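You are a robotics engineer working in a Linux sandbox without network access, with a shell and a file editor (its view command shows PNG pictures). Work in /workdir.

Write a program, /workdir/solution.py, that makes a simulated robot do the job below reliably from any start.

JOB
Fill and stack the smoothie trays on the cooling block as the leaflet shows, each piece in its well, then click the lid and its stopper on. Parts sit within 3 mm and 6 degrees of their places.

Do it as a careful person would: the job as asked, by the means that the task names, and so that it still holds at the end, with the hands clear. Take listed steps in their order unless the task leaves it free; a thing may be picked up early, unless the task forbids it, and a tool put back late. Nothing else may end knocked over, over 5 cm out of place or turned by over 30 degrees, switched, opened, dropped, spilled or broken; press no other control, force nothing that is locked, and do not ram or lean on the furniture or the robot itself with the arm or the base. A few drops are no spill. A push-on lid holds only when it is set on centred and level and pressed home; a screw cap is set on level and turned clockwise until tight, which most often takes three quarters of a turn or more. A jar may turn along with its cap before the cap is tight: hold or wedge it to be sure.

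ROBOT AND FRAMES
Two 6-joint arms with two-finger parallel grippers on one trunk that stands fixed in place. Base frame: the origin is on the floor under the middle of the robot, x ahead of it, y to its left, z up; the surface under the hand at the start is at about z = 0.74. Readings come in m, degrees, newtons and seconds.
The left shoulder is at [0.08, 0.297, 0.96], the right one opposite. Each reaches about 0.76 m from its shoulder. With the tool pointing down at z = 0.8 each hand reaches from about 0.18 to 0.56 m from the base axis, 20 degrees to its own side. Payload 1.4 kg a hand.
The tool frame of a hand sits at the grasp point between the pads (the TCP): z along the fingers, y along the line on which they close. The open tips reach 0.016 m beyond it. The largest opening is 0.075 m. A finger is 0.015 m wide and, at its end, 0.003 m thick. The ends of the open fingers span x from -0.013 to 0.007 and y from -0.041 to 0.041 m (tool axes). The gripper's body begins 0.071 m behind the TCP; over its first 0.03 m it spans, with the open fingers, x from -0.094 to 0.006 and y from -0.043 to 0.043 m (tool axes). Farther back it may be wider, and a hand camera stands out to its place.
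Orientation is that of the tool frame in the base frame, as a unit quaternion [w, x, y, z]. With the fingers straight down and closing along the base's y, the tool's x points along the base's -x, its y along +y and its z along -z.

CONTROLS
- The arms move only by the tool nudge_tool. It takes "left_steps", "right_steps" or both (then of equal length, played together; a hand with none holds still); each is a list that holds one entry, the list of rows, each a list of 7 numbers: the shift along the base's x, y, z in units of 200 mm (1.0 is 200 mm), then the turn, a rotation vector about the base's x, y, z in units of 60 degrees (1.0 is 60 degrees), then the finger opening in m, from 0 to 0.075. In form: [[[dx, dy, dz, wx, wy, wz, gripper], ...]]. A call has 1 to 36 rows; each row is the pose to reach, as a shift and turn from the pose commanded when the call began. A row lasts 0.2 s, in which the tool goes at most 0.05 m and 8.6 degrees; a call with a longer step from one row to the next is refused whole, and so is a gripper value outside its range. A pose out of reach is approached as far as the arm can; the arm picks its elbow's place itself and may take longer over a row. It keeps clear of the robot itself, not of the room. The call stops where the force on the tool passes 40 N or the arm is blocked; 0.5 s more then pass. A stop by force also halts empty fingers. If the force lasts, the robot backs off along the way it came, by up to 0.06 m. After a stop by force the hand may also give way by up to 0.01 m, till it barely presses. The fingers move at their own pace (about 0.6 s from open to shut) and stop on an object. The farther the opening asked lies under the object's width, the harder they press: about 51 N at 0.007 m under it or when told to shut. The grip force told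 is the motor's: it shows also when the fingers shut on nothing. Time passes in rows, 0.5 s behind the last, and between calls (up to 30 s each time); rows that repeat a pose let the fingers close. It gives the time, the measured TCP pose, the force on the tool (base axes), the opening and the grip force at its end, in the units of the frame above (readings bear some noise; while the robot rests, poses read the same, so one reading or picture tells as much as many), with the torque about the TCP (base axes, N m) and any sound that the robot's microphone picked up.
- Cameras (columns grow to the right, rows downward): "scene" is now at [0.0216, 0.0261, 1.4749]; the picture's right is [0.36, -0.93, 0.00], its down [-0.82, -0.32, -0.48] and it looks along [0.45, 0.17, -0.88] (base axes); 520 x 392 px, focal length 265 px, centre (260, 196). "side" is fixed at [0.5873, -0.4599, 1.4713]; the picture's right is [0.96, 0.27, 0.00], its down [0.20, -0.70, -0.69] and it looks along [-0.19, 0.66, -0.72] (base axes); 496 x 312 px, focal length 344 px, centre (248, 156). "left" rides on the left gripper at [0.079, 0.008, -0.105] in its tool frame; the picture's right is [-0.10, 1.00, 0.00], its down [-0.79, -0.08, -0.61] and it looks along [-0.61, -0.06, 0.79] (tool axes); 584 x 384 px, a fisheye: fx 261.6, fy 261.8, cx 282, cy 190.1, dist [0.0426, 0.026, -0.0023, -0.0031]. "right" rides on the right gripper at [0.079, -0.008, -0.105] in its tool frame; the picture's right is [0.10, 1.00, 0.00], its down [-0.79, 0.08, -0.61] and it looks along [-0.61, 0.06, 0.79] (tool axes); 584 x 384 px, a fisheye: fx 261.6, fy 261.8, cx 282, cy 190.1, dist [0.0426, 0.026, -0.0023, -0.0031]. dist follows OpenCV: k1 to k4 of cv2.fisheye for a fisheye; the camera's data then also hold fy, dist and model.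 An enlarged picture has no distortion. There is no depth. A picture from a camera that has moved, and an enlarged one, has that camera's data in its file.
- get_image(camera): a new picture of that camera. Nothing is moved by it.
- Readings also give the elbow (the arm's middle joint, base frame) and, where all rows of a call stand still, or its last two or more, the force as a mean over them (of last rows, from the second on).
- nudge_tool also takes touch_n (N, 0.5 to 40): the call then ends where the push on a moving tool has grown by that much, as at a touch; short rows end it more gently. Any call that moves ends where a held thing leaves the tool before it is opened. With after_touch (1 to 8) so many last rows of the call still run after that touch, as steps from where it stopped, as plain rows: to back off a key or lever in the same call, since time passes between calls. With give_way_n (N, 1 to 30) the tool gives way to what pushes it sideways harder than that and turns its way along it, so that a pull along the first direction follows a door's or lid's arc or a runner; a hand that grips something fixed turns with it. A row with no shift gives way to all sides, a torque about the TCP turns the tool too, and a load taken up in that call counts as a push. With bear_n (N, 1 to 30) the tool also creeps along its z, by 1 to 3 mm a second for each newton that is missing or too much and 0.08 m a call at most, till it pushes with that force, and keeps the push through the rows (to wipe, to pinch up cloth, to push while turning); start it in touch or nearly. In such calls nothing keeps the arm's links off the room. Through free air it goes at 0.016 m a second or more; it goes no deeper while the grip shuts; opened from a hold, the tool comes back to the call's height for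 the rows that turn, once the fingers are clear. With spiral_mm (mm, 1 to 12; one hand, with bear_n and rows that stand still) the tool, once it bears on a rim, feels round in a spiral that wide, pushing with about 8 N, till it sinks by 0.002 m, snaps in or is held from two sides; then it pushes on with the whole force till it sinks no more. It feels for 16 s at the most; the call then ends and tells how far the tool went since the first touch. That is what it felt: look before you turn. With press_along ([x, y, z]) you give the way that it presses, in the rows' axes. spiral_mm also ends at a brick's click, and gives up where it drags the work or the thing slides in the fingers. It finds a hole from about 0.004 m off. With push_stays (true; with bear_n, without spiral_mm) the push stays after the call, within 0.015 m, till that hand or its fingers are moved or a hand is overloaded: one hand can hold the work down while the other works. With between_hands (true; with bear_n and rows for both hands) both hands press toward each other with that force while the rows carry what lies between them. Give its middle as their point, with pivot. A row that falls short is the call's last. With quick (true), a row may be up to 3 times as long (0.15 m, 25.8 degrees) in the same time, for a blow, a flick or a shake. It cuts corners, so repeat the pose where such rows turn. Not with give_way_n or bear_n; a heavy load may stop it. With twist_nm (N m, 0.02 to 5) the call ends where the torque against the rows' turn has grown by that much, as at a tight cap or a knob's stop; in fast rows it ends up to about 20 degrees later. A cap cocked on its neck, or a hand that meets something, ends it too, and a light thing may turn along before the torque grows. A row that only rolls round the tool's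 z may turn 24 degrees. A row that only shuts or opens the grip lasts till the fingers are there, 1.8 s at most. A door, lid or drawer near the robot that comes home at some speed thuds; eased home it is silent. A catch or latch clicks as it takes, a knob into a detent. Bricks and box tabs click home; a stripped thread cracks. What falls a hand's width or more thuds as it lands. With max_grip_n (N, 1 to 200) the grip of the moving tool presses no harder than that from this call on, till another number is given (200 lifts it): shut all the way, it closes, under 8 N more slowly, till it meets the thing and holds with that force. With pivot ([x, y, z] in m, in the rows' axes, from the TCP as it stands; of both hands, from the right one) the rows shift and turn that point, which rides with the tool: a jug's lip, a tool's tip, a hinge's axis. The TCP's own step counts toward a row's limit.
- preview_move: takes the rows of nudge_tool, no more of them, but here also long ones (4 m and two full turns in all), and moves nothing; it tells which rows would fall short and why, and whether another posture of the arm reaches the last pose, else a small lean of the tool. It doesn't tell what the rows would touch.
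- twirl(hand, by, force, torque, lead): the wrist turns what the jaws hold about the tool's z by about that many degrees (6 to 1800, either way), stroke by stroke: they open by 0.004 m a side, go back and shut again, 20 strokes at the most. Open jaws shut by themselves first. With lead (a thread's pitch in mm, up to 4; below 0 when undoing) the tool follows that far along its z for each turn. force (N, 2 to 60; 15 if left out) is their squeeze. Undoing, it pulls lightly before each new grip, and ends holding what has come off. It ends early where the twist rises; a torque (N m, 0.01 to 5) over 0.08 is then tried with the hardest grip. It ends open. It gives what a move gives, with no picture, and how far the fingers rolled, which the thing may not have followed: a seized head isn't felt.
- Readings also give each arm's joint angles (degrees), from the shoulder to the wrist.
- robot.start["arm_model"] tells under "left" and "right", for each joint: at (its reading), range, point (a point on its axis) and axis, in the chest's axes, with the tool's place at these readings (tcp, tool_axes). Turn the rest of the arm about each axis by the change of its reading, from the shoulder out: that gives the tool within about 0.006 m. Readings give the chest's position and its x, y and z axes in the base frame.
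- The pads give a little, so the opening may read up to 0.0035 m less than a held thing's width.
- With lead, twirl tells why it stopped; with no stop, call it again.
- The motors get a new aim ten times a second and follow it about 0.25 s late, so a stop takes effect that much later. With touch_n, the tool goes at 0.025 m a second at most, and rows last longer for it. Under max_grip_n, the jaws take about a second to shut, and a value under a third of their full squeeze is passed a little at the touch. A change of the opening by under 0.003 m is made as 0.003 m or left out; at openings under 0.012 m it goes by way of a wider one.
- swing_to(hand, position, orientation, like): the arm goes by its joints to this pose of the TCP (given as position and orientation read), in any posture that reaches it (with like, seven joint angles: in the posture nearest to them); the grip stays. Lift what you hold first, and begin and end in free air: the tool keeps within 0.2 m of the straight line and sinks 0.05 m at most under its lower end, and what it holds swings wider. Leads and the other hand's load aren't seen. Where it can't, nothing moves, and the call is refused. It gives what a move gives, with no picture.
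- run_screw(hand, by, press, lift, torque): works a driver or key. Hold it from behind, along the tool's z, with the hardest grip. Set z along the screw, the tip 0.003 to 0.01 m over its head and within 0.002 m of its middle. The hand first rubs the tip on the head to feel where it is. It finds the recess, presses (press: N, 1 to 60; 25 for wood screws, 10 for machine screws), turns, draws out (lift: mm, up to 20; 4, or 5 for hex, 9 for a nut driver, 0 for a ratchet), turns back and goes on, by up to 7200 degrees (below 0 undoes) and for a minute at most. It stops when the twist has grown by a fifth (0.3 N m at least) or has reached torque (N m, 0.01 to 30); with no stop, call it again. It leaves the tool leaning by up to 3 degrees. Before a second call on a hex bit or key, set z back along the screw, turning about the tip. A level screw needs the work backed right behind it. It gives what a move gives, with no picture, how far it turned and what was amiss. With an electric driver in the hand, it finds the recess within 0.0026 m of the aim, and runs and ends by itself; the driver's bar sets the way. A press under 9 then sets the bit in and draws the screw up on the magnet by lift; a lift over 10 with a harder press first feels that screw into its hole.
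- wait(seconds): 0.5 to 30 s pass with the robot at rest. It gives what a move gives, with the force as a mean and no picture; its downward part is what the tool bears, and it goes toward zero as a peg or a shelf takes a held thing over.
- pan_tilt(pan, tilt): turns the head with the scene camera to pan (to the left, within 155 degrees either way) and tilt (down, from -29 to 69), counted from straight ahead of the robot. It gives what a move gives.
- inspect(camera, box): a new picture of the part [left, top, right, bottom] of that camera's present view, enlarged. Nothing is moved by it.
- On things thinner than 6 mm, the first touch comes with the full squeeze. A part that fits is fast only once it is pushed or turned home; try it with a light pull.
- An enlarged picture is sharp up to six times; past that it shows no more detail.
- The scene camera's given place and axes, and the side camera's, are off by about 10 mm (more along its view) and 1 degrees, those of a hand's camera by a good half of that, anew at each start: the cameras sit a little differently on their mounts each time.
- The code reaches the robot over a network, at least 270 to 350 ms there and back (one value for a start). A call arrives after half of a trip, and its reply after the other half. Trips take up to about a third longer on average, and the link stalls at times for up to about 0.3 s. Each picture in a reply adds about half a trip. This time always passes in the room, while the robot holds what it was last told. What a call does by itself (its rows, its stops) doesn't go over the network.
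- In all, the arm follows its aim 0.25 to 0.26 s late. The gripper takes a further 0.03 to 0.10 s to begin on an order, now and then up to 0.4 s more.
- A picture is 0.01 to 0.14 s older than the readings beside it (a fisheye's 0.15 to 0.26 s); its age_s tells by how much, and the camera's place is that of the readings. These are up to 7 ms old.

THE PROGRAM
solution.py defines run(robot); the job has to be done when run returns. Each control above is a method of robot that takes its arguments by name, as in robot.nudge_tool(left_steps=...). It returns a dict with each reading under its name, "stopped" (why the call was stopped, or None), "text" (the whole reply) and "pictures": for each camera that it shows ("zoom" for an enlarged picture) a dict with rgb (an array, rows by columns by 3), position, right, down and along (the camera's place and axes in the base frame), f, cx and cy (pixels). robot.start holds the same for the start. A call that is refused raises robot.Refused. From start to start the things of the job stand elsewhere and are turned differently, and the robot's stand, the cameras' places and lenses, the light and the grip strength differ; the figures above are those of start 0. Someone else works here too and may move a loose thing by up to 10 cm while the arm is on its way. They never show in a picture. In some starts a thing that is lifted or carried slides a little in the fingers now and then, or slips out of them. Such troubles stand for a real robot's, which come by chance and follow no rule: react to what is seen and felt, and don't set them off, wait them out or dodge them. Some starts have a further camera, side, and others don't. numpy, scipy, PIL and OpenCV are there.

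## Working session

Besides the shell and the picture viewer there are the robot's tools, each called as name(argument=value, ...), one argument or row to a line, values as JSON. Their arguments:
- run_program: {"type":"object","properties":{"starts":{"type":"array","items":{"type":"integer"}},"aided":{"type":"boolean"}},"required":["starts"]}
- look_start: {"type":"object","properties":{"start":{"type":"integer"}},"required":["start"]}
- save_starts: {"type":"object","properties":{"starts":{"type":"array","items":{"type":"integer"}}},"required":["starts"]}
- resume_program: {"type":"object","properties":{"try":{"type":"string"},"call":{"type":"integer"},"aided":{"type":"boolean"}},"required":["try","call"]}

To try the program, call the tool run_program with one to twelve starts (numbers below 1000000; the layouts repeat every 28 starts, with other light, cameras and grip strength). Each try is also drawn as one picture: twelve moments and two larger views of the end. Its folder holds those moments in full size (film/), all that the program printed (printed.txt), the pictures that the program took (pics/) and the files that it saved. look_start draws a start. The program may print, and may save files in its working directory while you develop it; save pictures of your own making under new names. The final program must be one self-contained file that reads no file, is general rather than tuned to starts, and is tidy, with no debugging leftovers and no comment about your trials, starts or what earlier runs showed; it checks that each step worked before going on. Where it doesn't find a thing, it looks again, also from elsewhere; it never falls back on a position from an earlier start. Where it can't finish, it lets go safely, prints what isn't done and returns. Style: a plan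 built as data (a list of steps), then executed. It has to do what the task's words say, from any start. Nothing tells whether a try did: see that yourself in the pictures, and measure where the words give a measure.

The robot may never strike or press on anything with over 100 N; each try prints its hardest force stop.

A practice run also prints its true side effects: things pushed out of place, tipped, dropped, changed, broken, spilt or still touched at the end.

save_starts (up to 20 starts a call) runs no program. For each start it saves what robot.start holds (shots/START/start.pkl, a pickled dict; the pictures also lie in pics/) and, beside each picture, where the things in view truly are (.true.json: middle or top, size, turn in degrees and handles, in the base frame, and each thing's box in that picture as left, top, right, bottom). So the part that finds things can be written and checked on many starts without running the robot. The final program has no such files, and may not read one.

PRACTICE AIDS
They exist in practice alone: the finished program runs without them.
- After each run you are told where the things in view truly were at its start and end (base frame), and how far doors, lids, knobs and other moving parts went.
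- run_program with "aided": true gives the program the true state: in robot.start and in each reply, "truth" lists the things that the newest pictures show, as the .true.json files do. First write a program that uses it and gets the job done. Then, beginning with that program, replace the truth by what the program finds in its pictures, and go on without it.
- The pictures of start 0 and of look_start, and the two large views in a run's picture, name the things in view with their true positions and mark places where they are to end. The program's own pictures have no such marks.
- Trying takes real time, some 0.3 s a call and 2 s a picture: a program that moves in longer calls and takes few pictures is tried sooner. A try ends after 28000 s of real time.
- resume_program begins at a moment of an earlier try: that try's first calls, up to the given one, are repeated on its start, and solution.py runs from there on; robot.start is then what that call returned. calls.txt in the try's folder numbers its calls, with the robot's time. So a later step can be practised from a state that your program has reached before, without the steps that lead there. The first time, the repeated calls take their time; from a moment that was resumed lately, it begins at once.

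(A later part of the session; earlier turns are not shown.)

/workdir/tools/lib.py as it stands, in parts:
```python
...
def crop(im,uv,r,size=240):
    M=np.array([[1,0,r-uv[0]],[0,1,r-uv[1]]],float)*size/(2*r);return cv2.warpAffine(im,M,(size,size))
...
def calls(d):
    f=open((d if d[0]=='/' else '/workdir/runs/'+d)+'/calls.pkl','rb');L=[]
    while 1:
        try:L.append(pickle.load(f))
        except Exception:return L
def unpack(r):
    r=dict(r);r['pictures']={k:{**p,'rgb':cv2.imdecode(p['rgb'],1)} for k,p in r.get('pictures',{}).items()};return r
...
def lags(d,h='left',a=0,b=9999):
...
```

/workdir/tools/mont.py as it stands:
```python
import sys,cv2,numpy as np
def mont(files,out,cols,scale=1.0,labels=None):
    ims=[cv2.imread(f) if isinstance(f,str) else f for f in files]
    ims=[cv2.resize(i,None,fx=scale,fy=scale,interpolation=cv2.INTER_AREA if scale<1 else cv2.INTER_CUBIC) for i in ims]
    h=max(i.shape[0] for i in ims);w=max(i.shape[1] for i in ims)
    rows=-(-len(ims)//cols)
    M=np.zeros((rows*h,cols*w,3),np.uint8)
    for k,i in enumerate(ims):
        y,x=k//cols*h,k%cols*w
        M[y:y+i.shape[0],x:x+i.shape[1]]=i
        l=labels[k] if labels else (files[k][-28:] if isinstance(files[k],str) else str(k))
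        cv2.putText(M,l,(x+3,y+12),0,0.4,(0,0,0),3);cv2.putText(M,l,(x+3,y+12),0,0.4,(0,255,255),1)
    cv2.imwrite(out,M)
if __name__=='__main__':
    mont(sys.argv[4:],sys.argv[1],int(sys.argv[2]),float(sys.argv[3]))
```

View /workdir/v/a.png

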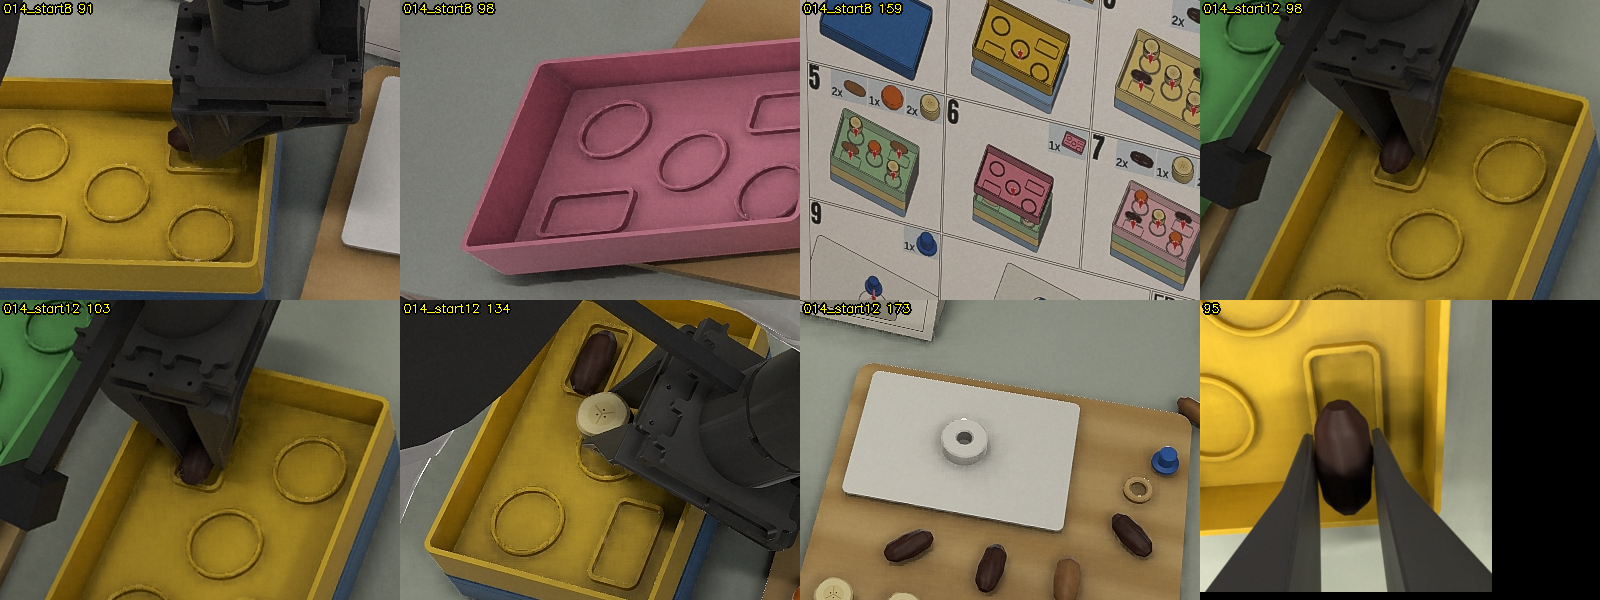

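```bash
cd /workdir
tools/r <<'E'
from lib import *
np.set_printoptions(precision=1);ims=[];LL=[]
for d in('014_start8','014_start12'):
    L=[c for c in calls(d) if c[0]!='note']
    for n,c in enumerate(L):
        x=[l for l in c[2].get('text','').split('\n') if l and not l.startswith(('left_','right_','chest','head','time','left joints','right joints'))]
        if x and c[0]=='nudge_tool':print(d,n,x)
    P=lambda n:unpack(L[n][2])['pictures']['zoom']['rgb'][...,::-1]
    if d[-1]=='8':ims+=[crop(P(182),(150,60),45,330),crop(P(182),(425,280),45,330),crop(P(225),(248,200),50,330),crop(P(244),(256,160),50,330),crop(P(237),(272,190),50,330)]
    else:
        ns=[n for n,c in enumerate(L) if c[0]=='inspect' and c[1]['camera']=='scene' and n>228];print(ns);ims+=[crop(P(n),(260,196),r,330) for n,r in zip(ns[1:],(60,60,60,60))]+[crop(P(ns[-3]),(260,196),100,330)]
mont(ims,'v/a.png',5)
for n,k,d,l,e,r in lags('014_start8','left',228,240):print(n,k,np.array(r['left_position'])*1e3,'lag',l,'F',np.round(r['left_contact_force']))
E
```

```text
[229, 232, 235, 249, 254, 258, 259, 260, 261, 262]
228 24 [421.2 284.6 876.7] lag [ 0.4  0.9 -0.9  0.6 -0.6  0.5] F [-3. -1. -1.]
230 10 [423.6 281.6 847. ] lag [-0.   1.2  0.6 -0.6 -0.6  0.2] F [-0. -1.  2.]
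231 5 [422.5 282.1 843.8] lag [ 0.  -0.2  0.6 -0.6 -0.1 -0. ] F [2. 0. 0.]
233 5 [423.4 283.4 842.9] lag [ 0.4  0.2  1.8 -2.3  0.  -0. ] F [-0. -1.  6.]
234 5 [423.1 283.3 842.6] lag [ 0.3  0.5  1.4 -1.9  0.   0.1] F [ 0. -1.  7.]
235 5 [423.  282.9 842.4] lag [ 0.1  0.2  1.8 -2.4  0.  -0.1] F [1. 0. 8.]
236 5 [422.5 282.5 842.1] lag [ 0.   0.5  1.5 -2.1  0.1 -0. ] F [-0.  0.  6.]
238 4 [422.7 282.9 841.3] lag [ 0.  -0.1 -0.4  0.5  0.  -0. ] F [-2.  0. -1.]
239 7 [422.4 282.1 859.2] lag [-0.  -0.2 -1.   0.5  0.3 -0.2] F [-2.  0. -0.]
240 21 [-24.5 535.2 975. ] lag [ 0.5 -1.1 -1.4  0.9  0.5  0.3] F [ 1. -0. -1.]
```

View /workdir/v/a.png

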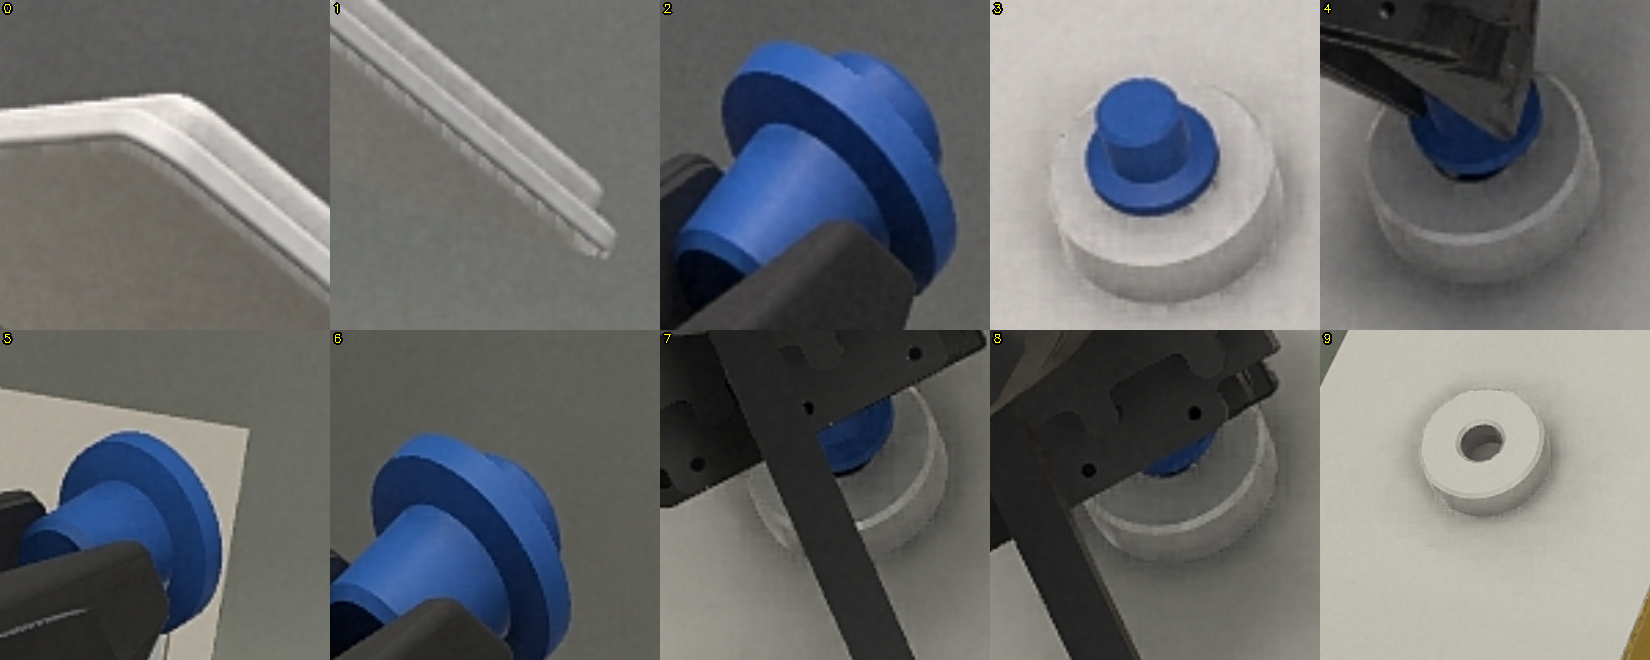

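```bash
cd /workdir && ls -la . src tools && wc -l src/* tools/*.py
```

```text
.:
total 116
drwxr-xr-x  9 agent agent  4096 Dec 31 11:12 .
drwxr-xr-x 22 root  root   4096 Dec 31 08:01 ..
drwxr-xr-x  2 agent agent  4096 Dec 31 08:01 pics
drwxr-xr-x 35 agent agent  4096 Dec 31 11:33 runs
drwxr-xr-x 38 agent agent  4096 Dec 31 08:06 shots
-rw-r--r--  1 agent agent 70844 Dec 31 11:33 solution.py
drwxr-xr-x  2 agent agent  4096 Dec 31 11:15 src
drwxr-xr-x  3 agent agent  4096 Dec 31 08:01 start0
drwxr-xr-x  2 agent agent  4096 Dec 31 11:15 tools
drwxr-xr-x  2 agent agent  4096 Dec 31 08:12 v

src:
total 92
drwxr-xr-x 2 agent agent  4096 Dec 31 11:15 .
drwxr-xr-x 9 agent agent  4096 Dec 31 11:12 ..
-rw-r--r-- 1 agent agent  3744 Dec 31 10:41 a_base.py
-rw-r--r-- 1 agent agent  5838 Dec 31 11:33 b_parts.py
-rw-r--r-- 1 agent agent 14498 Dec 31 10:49 c_vision.py
-rw-r--r-- 1 agent agent  5343 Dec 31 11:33 d_chain.py
-rw-r--r-- 1 agent agent  9526 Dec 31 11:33 e_arm.py
-rw-r--r-- 1 agent agent 12250 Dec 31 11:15 f_room.py
-rw-r--r-- 1 agent agent  8293 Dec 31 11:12 g_plan.py
-rw-r--r-- 1 agent agent  7238 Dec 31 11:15 h_skills.py
-rw-r--r-- 1 agent agent   813 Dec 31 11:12 y_steps.py

tools:
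total 116
drwxr-xr-x 2 agent agent 4096 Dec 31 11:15 .
drwxr-xr-x 9 agent agent 4096 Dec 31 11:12 ..
-rw-r--r-- 1 agent agent  246 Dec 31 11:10 build.py
-rw-r--r-- 1 agent agent 1579 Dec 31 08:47 col.py
-rw-r--r-- 1 agent agent 2509 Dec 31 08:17 e1.py
-rw-r--r-- 1 agent agent 3182 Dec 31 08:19 e2.py
-rw-r--r-- 1 agent agent  957 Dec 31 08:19 e3.py
-rw-r--r-- 1 agent agent  218 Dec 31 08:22 e4.py
-rw-r--r-- 1 agent agent 1020 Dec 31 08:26 e5.py
-rw-r--r-- 1 agent agent  942 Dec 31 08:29 e6.py
-rw-r--r-- 1 agent agent  621 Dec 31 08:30 e7.py
-rw-r--r-- 1 agent agent  611 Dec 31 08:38 e8.py
-rw-r--r-- 1 agent agent 6806 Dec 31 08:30 kin0.py
-rw-r--r-- 1 agent agent 6149 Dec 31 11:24 lib.py
-rw-r--r-- 1 agent agent  816 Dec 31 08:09 mont.py
-rwxr-xr-x 1 agent agent  202 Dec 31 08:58 r
-rw-r--r-- 1 agent agent  577 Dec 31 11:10 rec.py
-rw-r--r-- 1 agent agent  808 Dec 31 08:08 summ.py
-rw-r--r-- 1 agent agent 1190 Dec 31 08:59 t1.py
-rw-r--r-- 1 agent agent 2238 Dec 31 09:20 t2.py
-rw-r--r-- 1 agent agent 2291 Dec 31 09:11 t3.py
-rw-r--r-- 1 agent agent 2612 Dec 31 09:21 t4.py
-rw-r--r-- 1 agent agent 2570 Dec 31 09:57 t5.py
-rw-r--r-- 1 agent agent 1839 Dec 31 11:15 t6.py
-rw-r--r-- 1 agent agent 1062 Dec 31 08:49 v0.py
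-rw-r--r-- 1 agent agent  435 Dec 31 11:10 x1.py
-rw-r--r-- 1 agent agent 2714 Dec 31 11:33 x2.py
   110 src/a_base.py
   130 src/b_parts.py
   295 src/c_vision.py
   106 src/d_chain.py
   170 src/e_arm.py
   246 src/f_room.py
   149 src/g_plan.py
   135 src/h_skills.py
    17 src/y_steps.py
     3 tools/build.py
    24 tools/col.py
    41 tools/e1.py
    56 tools/e2.py
    19 tools/e3.py
     7 tools/e4.py
    18 tools/e5.py
    18 tools/e6.py
    13 tools/e7.py
    12 tools/e8.py
   120 tools/kin0.py
    95 tools/lib.py
    15 tools/mont.py
    11 tools/rec.py
    14 tools/summ.py
    19 tools/t1.py
    37 tools/t2.py
    35 tools/t3.py
    40 tools/t4.py
    30 tools/t5.py
    24 tools/t6.py
    26 tools/v0.py
     6 tools/x1.py
    27 tools/x2.py
  2068 total
```

```bash
cd /workdir && cat src/a_base.py src/b_parts.py
```

```text
"""Fill and stack the smoothie trays on the cooling block, then click the lid and its stopper on.

The head camera finds the parts by fitting their shapes to picture edges. Each arm is calibrated
against those parts with its hand camera, and every grasp and placement is aimed and checked by sight.
Poses are 4x4 matrices; lengths are in metres and angles in radians unless a name says otherwise.
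"""
from collections import namedtuple
from dataclasses import dataclass, field
from itertools import product

import cv2
import numpy as np
from numpy.linalg import inv, norm
from scipy import ndimage
from scipy.optimize import least_squares
from scipy.spatial.transform import Rotation

DEG = np.pi / 180
X, Y, Z = np.eye(3)


class Setback(Exception):
    """A step did not work out; it may be tried again after a fresh look."""


# ---------------------------------------------------------------- geometry

def rotation(vectors):
    vectors = np.array(vectors, float)
    return Rotation.from_rotvec(vectors.reshape(-1, 3)).as_matrix().reshape(*vectors.shape, 3)


def rotvec(matrix):
    return Rotation.from_matrix(matrix[..., :3, :3]).as_rotvec()


def frame(position=(0, 0, 0), axes=np.eye(3)):
    pose = np.zeros((*np.broadcast_shapes(np.shape(position)[:-1], np.shape(axes)[:-2]), 4, 4))
    pose[..., :3, :3], pose[..., :3, 3], pose[..., 3, 3] = axes, position, 1
    return pose


def turn(axis, angle):
    return frame(axes=rotation(np.multiply.outer(angle, axis)))


def moved(pose, shift=(0, 0, 0), spin=(0, 0, 0)):
    """The pose shifted, and turned about its own origin, in the outer frame's axes."""
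    return frame(pose[..., :3, 3] + shift, rotation(spin) @ pose[..., :3, :3])


def difference(target, pose):
    """The shift and spin that take pose to target."""
    return target[..., :3, 3] - pose[..., :3, 3], rotvec(target @ inv(pose))


def transform(pose, points):
    shift = pose[:3, 3] if pose.ndim == 2 else pose[..., None, :3, 3]
    return np.asarray(points) @ np.swapaxes(pose[..., :3, :3], -1, -2) + shift


def tilt_of(pose):
    return np.arccos(np.clip(np.abs(pose[..., 2, 2]), 0, 1))


def yaw_of(pose):
    return np.arctan2(pose[1, 0], pose[0, 0])


def level(position, yaw=0.0):
    return frame(position, rotation(Z * yaw))


def unit(vectors):
    return vectors / np.maximum(norm(vectors, axis=-1, keepdims=True), 1e-12)


def circle(radius, z, centre=(0, 0), count=24):
    """Points and outward normals of a level circle."""
    angles = np.arange(count) * 2 * np.pi / count
    normals = np.c_[np.cos(angles), np.sin(angles), np.zeros(count)]
    return normals * radius + [*centre, z], normals


def rectangle(half, corner, z, centre=(0, 0), spacing=0.005):
    """Points and outward normals of the straight sides of a level rectangle with rounded corners."""
    points, normals = [], []
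    for normal in (X, Y, -X, -Y):
        along = np.cross(Z, normal)
        length = np.abs(along[:2]) @ half - corner
        for step in np.linspace(-length, length, int(2 * length / spacing) + 1):
            points.append(normal * (np.abs(normal[:2]) @ half) + along * step + [*centre, z])
            normals.append(normal)
    return np.array(points), np.array(normals)


def lathe(profile, count=24):
    return np.vstack([circle(radius, z, count=count)[0] for radius, z in profile])



def box(low, high):
    return np.array(list(product(*zip(low, high))), float)


def tiles(low, high, size=0.04):
    """A box cut into smaller ones, side by side."""
    xs, ys = (np.linspace(low[k], high[k], int((high[k] - low[k]) / size) + 2) for k in (0, 1))
    return [box((xs[i], ys[j], low[2]), (xs[i + 1], ys[j + 1], high[2]))
            for i, j in product(range(len(xs) - 1), range(len(ys) - 1))]

# ---------------------------------------------------------------- the parts

TABLE_Z = 0.74
BOARD_Z = TABLE_Z + 0.010
RIM_HALF = np.array([0.090, 0.0625])
WALL = 0.003
BLOCK_HEIGHT = 0.030
TRAY_HEIGHT = 0.036
TRAY_PITCH = 0.031
WELL_RIDGE_Z, WELL_FLOOR_Z = -0.0253, -0.029
WELLS = {"middle": (0, 0), "round 1": (-0.052, 0.027), "round 2": (0.052, -0.027),
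         "long 1": (0.050, 0.029), "long 2": (-0.050, -0.029)}
LID_HEIGHT = 0.007
KNOB_RADIUS, KNOB_HEIGHT, HOLE_RADIUS = 0.019, 0.014, 0.0062

# Each material lies along a streak in (log R/G, log G/B), counted from the table's colour: end, end, width.
COLOURS = {
    "grey": ((-0.01, 0.01), (0.08, -0.06), 0.05),
    "wood": ((0.16, 0.22), (0.29, 0.48), 0.035),
    "banana": ((0.08, 0.17), (0.14, 0.42), 0.04),
    "nut": ((0.27, 0.22), (0.42, 0.41), 0.04),
    "apricot": ((0.56, 0.48), (0.68, 1.08), 0.08),
    "date": ((0.22, 0.0), (0.46, 0.12), 0.055),
    "pink": ((0.30, -0.13), (0.75, -0.24), 0.08),
    "yellow": ((0.22, 0.72), (0.33, 1.85), 0.08),
    "green": ((-0.20, 0.20), (-0.67, 0.66), 0.09),
    "blue": ((-0.20, -0.33), (-0.80, -0.62), 0.12),
}


@dataclass(eq=False)
class Shape:
    """A part's look: convex solids seen by their outline, and level edges that are bright on their inner side."""
    colour: str
    radius: float
    solids: list = field(default_factory=list)
    edges: list = field(default_factory=list)
    roughness: float = 0.00018


def inward(edge):
    return edge[0], -edge[1]


def rim_edges():
    return [rectangle(RIM_HALF, 0.008, 0), inward(rectangle(RIM_HALF - WALL, 0.006, 0))]


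def well_edges():
    edges = []
    for name, centre in WELLS.items():
        if name.startswith("long"):
            edges += [rectangle((0.0240, 0.0140), 0.006, WELL_RIDGE_Z, centre, 0.007),
                      inward(rectangle((0.0218, 0.0118), 0.004, WELL_RIDGE_Z, centre, 0.007))]
        else:
            edges += [circle(0.0194, WELL_RIDGE_Z, centre, 16), inward(circle(0.0172, WELL_RIDGE_Z, centre, 16))]
    return edges


def mirrored(profile):
    return profile + [(radius, -z) for radius, z in profile if z]


OBLONG = np.array([(x, size * side * y, size * z) for side in (1, -1)
                   for size, x in mirrored([(1, 0), (0.96, 0.006), (0.82, 0.0146), (0.39, 0.020)])
                   for y, z in mirrored([(0.010, 0.0005), (0.0072, 0.0055), (0.003, 0.008)])])
SHAPES = {
    "block": Shape("blue", 0.11, edges=rim_edges()),
    "yellow tray": Shape("yellow", 0.11, edges=rim_edges() + well_edges()),
    "green tray": Shape("green", 0.11, edges=rim_edges() + well_edges()),
    "pink tray": Shape("pink", 0.11, edges=rim_edges() + well_edges()),
    "lid": Shape("grey", 0.11, edges=[rectangle(RIM_HALF, 0.008, 0, spacing=0.003), circle(KNOB_RADIUS, KNOB_HEIGHT - 0.001),
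                                      inward(circle(HOLE_RADIUS, KNOB_HEIGHT - 0.0008))]),
    "banana": Shape("banana", 0.018, [lathe(mirrored([(0.0149, 0.0077), (0.0132, 0.010)]))],
                    [circle(0.0148, 0.0077, count=40), circle(0.0132, 0.010, count=60)], 0.0004),
    "apricot": Shape("apricot", 0.017, [lathe(mirrored([(0.0152, 0.001), (0.0145, 0.0038), (0.011, 0.008)]))], [], 0.0003),
    "date": Shape("date", 0.021, [OBLONG], [], 0.0003),
    "nut": Shape("nut", 0.021, [OBLONG], [], 0.0003),
    "stopper": Shape("blue", 0.016, [lathe([(0.0108, 0), (0.0108, 0.0032), (0.0071, 0.0052)]),
                                     lathe([(0.0071, 0.003), (0.0068, 0.015), (0.006, 0.0157)])]),
}
TRAYS = ("yellow tray", "green tray", "pink tray")
PIECES = ("banana", "apricot", "date", "nut")
SMALL = (*PIECES, "stopper")
ROUND = ("banana", "apricot", "stopper")


def tray_body(height, floor_z):
    (long, short), body = RIM_HALF, tiles((*-RIM_HALF, -height), (*RIM_HALF, floor_z))
    walls = tiles((-long, short - WALL, floor_z), (long, short, 0)) + tiles((long - WALL, -short, floor_z), (long, short, 0))
    return body + walls + [wall * [-1, -1, 1] for wall in walls]


# The room that each part takes up, as convex solids.
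BODIES = {
    **{kind: SHAPES[kind].solids for kind in PIECES},
    **{kind: tray_body(TRAY_HEIGHT, WELL_FLOOR_Z) for kind in TRAYS},
    "block": tray_body(BLOCK_HEIGHT, -0.0055),
    "lid": tiles((*-RIM_HALF, -LID_HEIGHT), (*RIM_HALF, 0)) + [lathe([(KNOB_RADIUS, 0), (KNOB_RADIUS, KNOB_HEIGHT)])],
    "stopper": SHAPES["stopper"].solids + [lathe([(0.005, -0.0085), (0.006, 0)])],
    "holder": [lathe([(0.011, -0.004), (0.011, 0.004)])],
}

# Cross-sections of a finger in the tool frame: z, least x, greatest x, inner and outer face beyond the pad.
FINGER = np.array([(0.016, -0.0054, 0.0060, 0.0, 0.00275), (-0.0118, -0.0298, 0.0065, 0.00016, 0.0074),
                   (-0.044, -0.058, 0.0070, 0.00036, 0.0204), (-0.058, -0.092, 0.0070, 0.0004, 0.027)])
TIPS = np.array([0, 0, 0.016])
WIDEST = 0.075
PALM = box((-0.094, -0.047, -0.087), (0.007, 0.047, -0.054))


def finger_solids(gap, sections=FINGER):
    rings = [[(x, gap / 2 + y, z) for x in (low, high) for y in faces] for z, low, high, *faces in sections]
    return [np.vstack(pair) * [1, side, 1] for pair in zip(rings, rings[1:]) for side in (1, -1)]




# ---------------------------------------------------------------- the surroundings

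BOARD_HALF = np.array([0.164, 0.144])
USUAL_TOP = {"block": TABLE_Z + BLOCK_HEIGHT, "lid": BOARD_Z + LID_HEIGHT, **dict.fromkeys(TRAYS, BOARD_Z + TRAY_HEIGHT)}
FLOOR_Z = {"block": -0.0055, **dict.fromkeys(TRAYS, WELL_FLOOR_Z), "lid": 0.0}
HEAD_POSES = [(12, 58), (-25, 55), (45, 55)]

# The plate that carries the arms, and the leaflet that leans back behind the board (from the board's middle).
PLATE_EDGE = 0.16
PLATE = box((-0.2, -0.42, TABLE_Z), (PLATE_EDGE, 0.42, 0.87))
LEAFLET = [box((0.185 + 0.54 * z, 0.05, z), (0.2 + 0.54 * z, 0.49, z + 0.02)) for z in np.arange(0, 0.3, 0.02)]
```

```bash
cd /workdir && cat src/c_vision.py
```

```text
# ---------------------------------------------------------------- seeing

Fit = namedtuple("Fit", "pose support covariance")


def chroma(rgb):
    logs = np.log(rgb + 8)
    return logs[..., :2] - logs[..., 1:]


def colour_distance(tone, colour):
    start, end, width = COLOURS[colour]
    streak = np.subtract(end, start)
    offset = tone - start
    share = np.clip(offset @ streak / (streak @ streak), 0, 1)
    return norm(offset - share[..., None] * streak, axis=-1) / width


class View:
    """An enlarged (distortion-free) picture, its camera's pose and the table's colour in that camera."""

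    def __init__(self, picture, pose, cast):
        self.rgb = cv2.GaussianBlur(picture["rgb"].astype(np.float32), (0, 0), 0.7)
        self.focal = picture["f"]
        self.centre = np.array([picture["cx"], picture["cy"]]) - 0.5
        self.pose = pose
        self.cast = cast
        self.hidden = np.zeros(self.rgb.shape[:2], bool)

    def project(self, points):
        local = transform(inv(self.pose), points)
        return local[..., :2] / np.maximum(local[..., 2:], 0.005) * self.focal + self.centre

    def rays(self, pixels):
        flat = (np.asarray(pixels, float) - self.centre) / self.focal
        return np.concatenate([flat, np.ones_like(flat[..., :1])], -1) @ self.pose[:3, :3].T

    def on_plane(self, pixels, z):
        rays = self.rays(pixels)
        return self.pose[:3, 3] + rays * (z - self.pose[2, 3]) / rays[..., 2:]

    def scale(self, point):
        """Pixels per metre at a point."""
        return self.focal / max(transform(inv(self.pose), point)[2], 0.03)

    def shows(self, pixels):
        height, width = self.hidden.shape
        columns, rows = np.round(pixels).astype(int).T
        inside = (columns > 2) & (rows > 2) & (columns < width - 3) & (rows < height - 3)
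        return inside & ~self.hidden[rows.clip(0, height - 1), columns.clip(0, width - 1)]

    def sample(self, pixels):
        return cv2.remap(self.rgb, pixels.astype(np.float32), None, cv2.INTER_LINEAR, borderMode=cv2.BORDER_REPLICATE)

    def likeness(self, rgb, colour):
        if colour == "dark":
            return np.ones(rgb.shape[:-1])
        return 1 / (1 + (colour_distance(chroma(rgb) - self.cast, colour) / 1.3) ** 4)

    def mask(self, colour, blur=0.8):
        return (self.likeness(cv2.GaussianBlur(self.rgb, (0, 0), blur), colour) > 0.5) & ~self.hidden

    def cover(self, solids, pose=np.eye(4)):
        """The pixels that convex solids at this pose take up."""
        covered = np.zeros(self.hidden.shape, np.uint8)
        for solid in solids:
            pixels = np.round(self.project(transform(pose, solid)).clip(-3e4, 3e4)).astype(np.int32)
            cv2.fillConvexPoly(covered, cv2.convexHull(pixels), 1)
        return covered > 0


def outline_samples(view, solids, pose, spacing):
    """Points along the joint outline of convex solids, with their outward normals in the picture."""
    hulls = []
    for solid in solids:
        corners = transform(pose, solid)
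        pixels = view.project(corners)
        order = cv2.convexHull(pixels.astype(np.float32), returnPoints=False)[:, 0]
        sides = np.roll(pixels[order], -1, 0) - pixels[order]
        hulls.append((corners[order], pixels[order], unit(sides[:, ::-1] * [1, -1]), norm(sides, axis=1)))
    points, normals = [], []
    for hull in hulls:
        corners, _, outward, lengths = hull
        ends = np.cumsum(lengths)
        marks = np.arange(0, ends[-1], max(spacing * view.scale(pose[:3, 3]), 1.5))
        side = np.searchsorted(ends, marks, "right")
        share = ((ends[side] - marks) / lengths[side])[:, None]
        spots = corners[side] * share + np.roll(corners, -1, 0)[side] * (1 - share)
        free = np.ones(len(spots), bool)
        for other in hulls:
            if other is not hull:
                free &= ((view.project(spots)[:, None] - other[1]) * other[2]).sum(-1).max(1) > 1
        points.append(spots[free])
        normals.append(outward[side][free])
    return np.vstack(points), np.vstack(normals)


def edge_samples(view, edges, pose):
    """Points along level edges that no wall hides, with their outward normals in the picture."""
    local, outward = (np.vstack(part) for part in zip(*edges))
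    eye = inv(pose)[:3] @ view.pose[:, 3]
    at_rim = local + (eye - local) * (local[:, 2:] / (local[:, 2:] - eye[2]))
    seen = (local[:, 2] >= 0) | (np.abs(at_rim[:, :2]) < RIM_HALF - 2 * WALL).all(1)
    local, outward = local[seen], outward[seen]
    pixels = view.project(transform(pose, local))
    along = unit(view.project(transform(pose, local + 1e-4 * np.cross(outward, Z))) - pixels)
    return transform(pose, local), along[:, ::-1] * [1, -1]


def samples(view, shape, pose):
    if not shape.solids:
        return edge_samples(view, shape.edges, pose)
    found = [outline_samples(view, shape.solids, pose, 0.0012)]
    facing = unit(view.pose[:3, 3] - pose[:3, 3]) @ pose[:3, 2]
    if shape.edges and abs(facing) > 0.35:
        found.append(edge_samples(view, shape.edges, pose @ turn(X, np.pi * (facing < 0))))
    return [np.vstack(part) for part in zip(*found)]


def edge_candidates(view, shape, pixels, normals, reach, flank, keep=5):
    """For each sample the likeliest offsets of the shape's edge along its normal, and their weights."""
    steps = np.linspace(-reach, reach, int(np.clip(4 * reach, 17, 101)))
    spots = pixels[:, None] + normals[:, None] * steps[:, None]
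    along = normals[:, None, ::-1] * [1, -1]

    def colour_at(step):
        return sum(view.sample(spots + step * normals[:, None] + side * flank * along) for side in (-0.8, 0, 0.8)) / 3

    before, behind = colour_at(-0.8), colour_at(0.8)
    slope = norm(before - behind, axis=-1)
    rise, fall = slope - np.roll(slope, 1, 1), slope - np.roll(slope, -1, 1)
    peaks = (rise >= 0) & (fall > 0)
    peaks[:, [0, -1]] = False
    inner, outer = colour_at(-flank)[peaks], colour_at(flank)[peaks]
    contrast = 1 - 0.92 * view.likeness(outer, shape.colour)
    brighter = (before - behind).sum(-1)[peaks] > 0
    if shape.edges or shape.colour == "dark":
        contrast = np.maximum(contrast, brighter == bool(shape.edges))
    weights = np.zeros(slope.shape)
    weights[peaks] = (np.tanh((slope[peaks] / (0.05 * inner.mean(-1) + 2)) ** 2)
                      * view.likeness(inner, shape.colour) * contrast)
    offsets = steps + peaks * (steps[1] - steps[0]) * 0.5 * (rise - fall) / (np.abs(rise + fall) + 1e-6)
    best = np.argsort(-weights, axis=1)[:, :keep]
    return np.take_along_axis(offsets, best, 1), np.take_along_axis(weights, best, 1)


def edge_terms(view, shape, pose, reach):
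    """What one view offers to a fit: how each edge sample moves with the pose, and its candidates."""
    points, normals = samples(view, shape, pose)
    pixels = view.project(points)
    shown = view.shows(pixels)
    if shown.sum() < 8:
        return None
    points, normals, pixels = points[shown], normals[shown], pixels[shown]
    scale = view.scale(pose[:3, 3])
    by_shift = np.stack([((view.project(points + 1e-5 * axis) - pixels) * normals).sum(1) for axis in (X, Y, Z)], 1) * 1e5
    jacobian = np.hstack([by_shift, np.cross(points - pose[:3, 3], by_shift)])
    noise = max(0.5, scale * shape.roughness)
    reach = max(reach * scale, 4 * noise)
    flank = 3.5 if shape.solids else np.clip(0.0008 * scale, 1.5, 3.5)
    offsets, weights = edge_candidates(view, shape, pixels, normals, reach, flank)
    return jacobian, normals, offsets, weights, reach, noise


def best_change(terms, stiffness, gone, guesses):
    """From several guesses, climb to the change of pose that brings most samples onto a candidate edge."""
    changes = guesses
    for width in np.geomspace(0.35, 0.08, 8):
        system, pull, support = np.diag(stiffness)[None], -stiffness * gone, 0
        for jacobian, offsets, weights, reach, noise in terms:
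            sigma = max(width * reach, noise)
            near = weights * np.exp(-0.5 * np.minimum(((offsets - (changes @ jacobian.T)[..., None]) / sigma) ** 2, 60))
            total = near.sum(-1) + 1e-9
            trust = total / (total + 0.3) / (2 * sigma) ** 2
            system = system + jacobian.T @ (jacobian * trust[..., None])
            pull = pull + (trust * (near * offsets).sum(-1) / total) @ jacobian
            support = support + near.max(-1).mean(-1) / len(terms)
        changes = np.linalg.solve(system, pull[..., None])[..., 0]
    best = np.argmax(support - 0.005 * (gone + changes) ** 2 @ stiffness)
    return changes[best], float(support[best]), system[best]


def fit(views, shape, start, freedom, reach, slack=0.0015):
    """Fit a shape's pose to the edges in some views.

    freedom: how far the pose may lie from start (three shifts, three spins); reach: how far edges are sought;
    slack: how far the views after the first may be displaced. support is the share of edges that were found.
    """
    pose, count = start, 4 + 2 * len(views)
    freedom = np.r_[freedom, [slack] * (count - 6)]
    lever = np.r_[1, 1, 1, [shape.radius] * 3, [1] * (count - 6)]
    step, support, system = np.zeros(count), 0.0, None
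    scatter = np.random.default_rng(0).normal(size=(24, count)) * (np.arange(24) > 0)[:, None]
    for reach in [reach * 0.4 ** k for k in range(6) if k < 2 or reach * 0.4 ** k > 0.0007] + [0]:
        terms = []
        for index, view in enumerate(views):
            centre, shift = view.centre, np.zeros((2, count))
            if index:
                shift[:, 4 + 2 * index:6 + 2 * index] = view.scale(pose[:3, 3]) * np.eye(2)
            view.centre = centre + shift @ step
            term = edge_terms(view, shape, pose, reach)
            view.centre = centre
            if term:
                terms.append((np.pad(term[0], ((0, 0), (0, count - 6))) + term[1] @ shift, *term[2:]))
        if not terms:
            return Fit(pose, 0.0, np.diag(freedom[:6] ** 2))
        guesses = scatter[:24 if reach > 0.0025 else 1] * np.minimum(freedom, 0.4 * reach / lever)
        gone = np.r_[np.concatenate(difference(pose, start)), step[6:]]
        change, support, system = best_change(terms, freedom ** -2, gone, guesses)
        pose, step = moved(pose, change[:3], change[3:6]), step + change
    return Fit(pose, support, inv(system)[:6, :6])


def freedom(shift, tilt, yaw, height=None):
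    return np.array([shift, shift, shift if height is None else height, tilt * DEG, tilt * DEG, yaw * DEG])


def blobs(mask, opening=3):
    """The pixels of each patch of a mask, largest first."""
    disc = cv2.getStructuringElement(cv2.MORPH_ELLIPSE, (opening, opening))
    labels, _ = ndimage.label(cv2.morphologyEx(mask.astype(np.uint8), cv2.MORPH_OPEN, disc))
    found = [np.argwhere(labels[window] == index + 1)[:, ::-1] + [window[1].start, window[0].start]
             for index, window in enumerate(ndimage.find_objects(labels))]
    return sorted(found, key=len, reverse=True)


def match_box(view, pixels, top_z, depth):
    """The level pose of a tray-sized box that best covers these pixels, and their overlap."""
    patch = np.zeros(view.hidden.shape, bool)
    patch[pixels[:, 1], pixels[:, 0]] = True
    patch = ndimage.binary_fill_holes(patch)

    def overlap(guess):
        covered = view.cover([box((*-RIM_HALF, -depth), (*RIM_HALF, 0))], level((*guess[:2], top_z), guess[2]))
        return (covered & patch).sum() / (covered | patch).sum()

    middle = view.on_plane(pixels.mean(0), top_z - depth / 2)
    best = max((np.r_[middle[:2], yaw] for yaw in np.arange(0, 180, 10) * DEG), key=overlap)
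    for step in (0.008, 0.008, 0.004, 0.004, 0.002, 0.002):
        for axis in (X, Y, 10 * Z):
            best = max((best, best + step * axis, best - step * axis), key=overlap)
    return level((*best[:2], top_z), best[2]), overlap(best)


def from_above(view, centre, half, z, cell):
    """The picture laid onto a level square of the world (rows along y, columns along x), and its points."""
    steps = np.arange(-half, half + cell / 2, cell)
    points = np.stack([*np.meshgrid(centre[0] + steps, centre[1] + steps), np.full((len(steps),) * 2, z)], -1)
    return view.sample(view.project(points)), points


def lid_guesses(view, centre, half, z, cell=0.0025, count=4):
    """Level poses at which a bright, colourless rectangle of the lid's size stands out."""
    rgb, points = from_above(view, centre, half, z, cell)
    pale = np.log(rgb.min(-1) + 8) + 0.2 * view.likeness(rgb, "grey")
    long, short = np.round(RIM_HALF / cell).astype(int)
    found = []
    for degrees in range(0, 180, 3):
        warp = cv2.getRotationMatrix2D(((len(pale) - 1) / 2,) * 2, degrees, 1)
        turned = cv2.warpAffine(pale, warp, pale.shape, borderMode=cv2.BORDER_REPLICATE)
        score = 1
        for axis, offset, window in ((1, long, (1, 2 * short)), (0, short, (2 * long, 1))):
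            drop = np.roll(turned, 1, axis) - np.roll(turned, -1, axis)
            for sign in (1, -1):
                side = cv2.blur(np.tanh(sign * drop / 0.15), window).clip(0, 1)
                score = score * (0.1 + np.roll(side, -sign * offset, axis))
        _, best, _, spot = cv2.minMaxLoc(score)
        column, row = np.round(cv2.invertAffineTransform(warp) @ [*spot, 1]).astype(int).clip(0, len(pale) - 1)
        found.append((best, level(points[row, column], degrees * DEG)))
    return [pose for _, pose in sorted(found, key=lambda entry: -entry[0])[:count]]


def commonest_tone(tones, tone):
    """The densest spot among the tones around the given one."""
    for width in np.geomspace(0.08, 0.02, 16):
        tone = np.average(tones, 0, np.exp(-0.5 * (norm(tones - tone, axis=1) / width) ** 2) + 1e-12)
    return tone


def cast_like(view, overview):
    """The table's colour in one camera, from the places that a camera of known cast sees too."""
    height, width = view.hidden.shape
    pixels = np.mgrid[4:width:8, 4:height:8].reshape(2, -1).T
    pixels = pixels[view.shows(pixels)]
    others = overview.project(view.on_plane(pixels, BOARD_Z))
    here, there = view.sample(pixels[None])[0], overview.sample(others[None])[0]
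    plain = overview.shows(others) & (overview.likeness(there, "grey") > 0.5) & (here.max(1) < 250)
    return overview.cast + commonest_tone(chroma(here[plain]) - chroma(there[plain]), np.zeros(2))


def camera_pose(picture):
    axes = np.c_[picture["right"], picture["down"], picture["along"]]
    return frame(picture["position"], rotation(rotvec(axes)))
```

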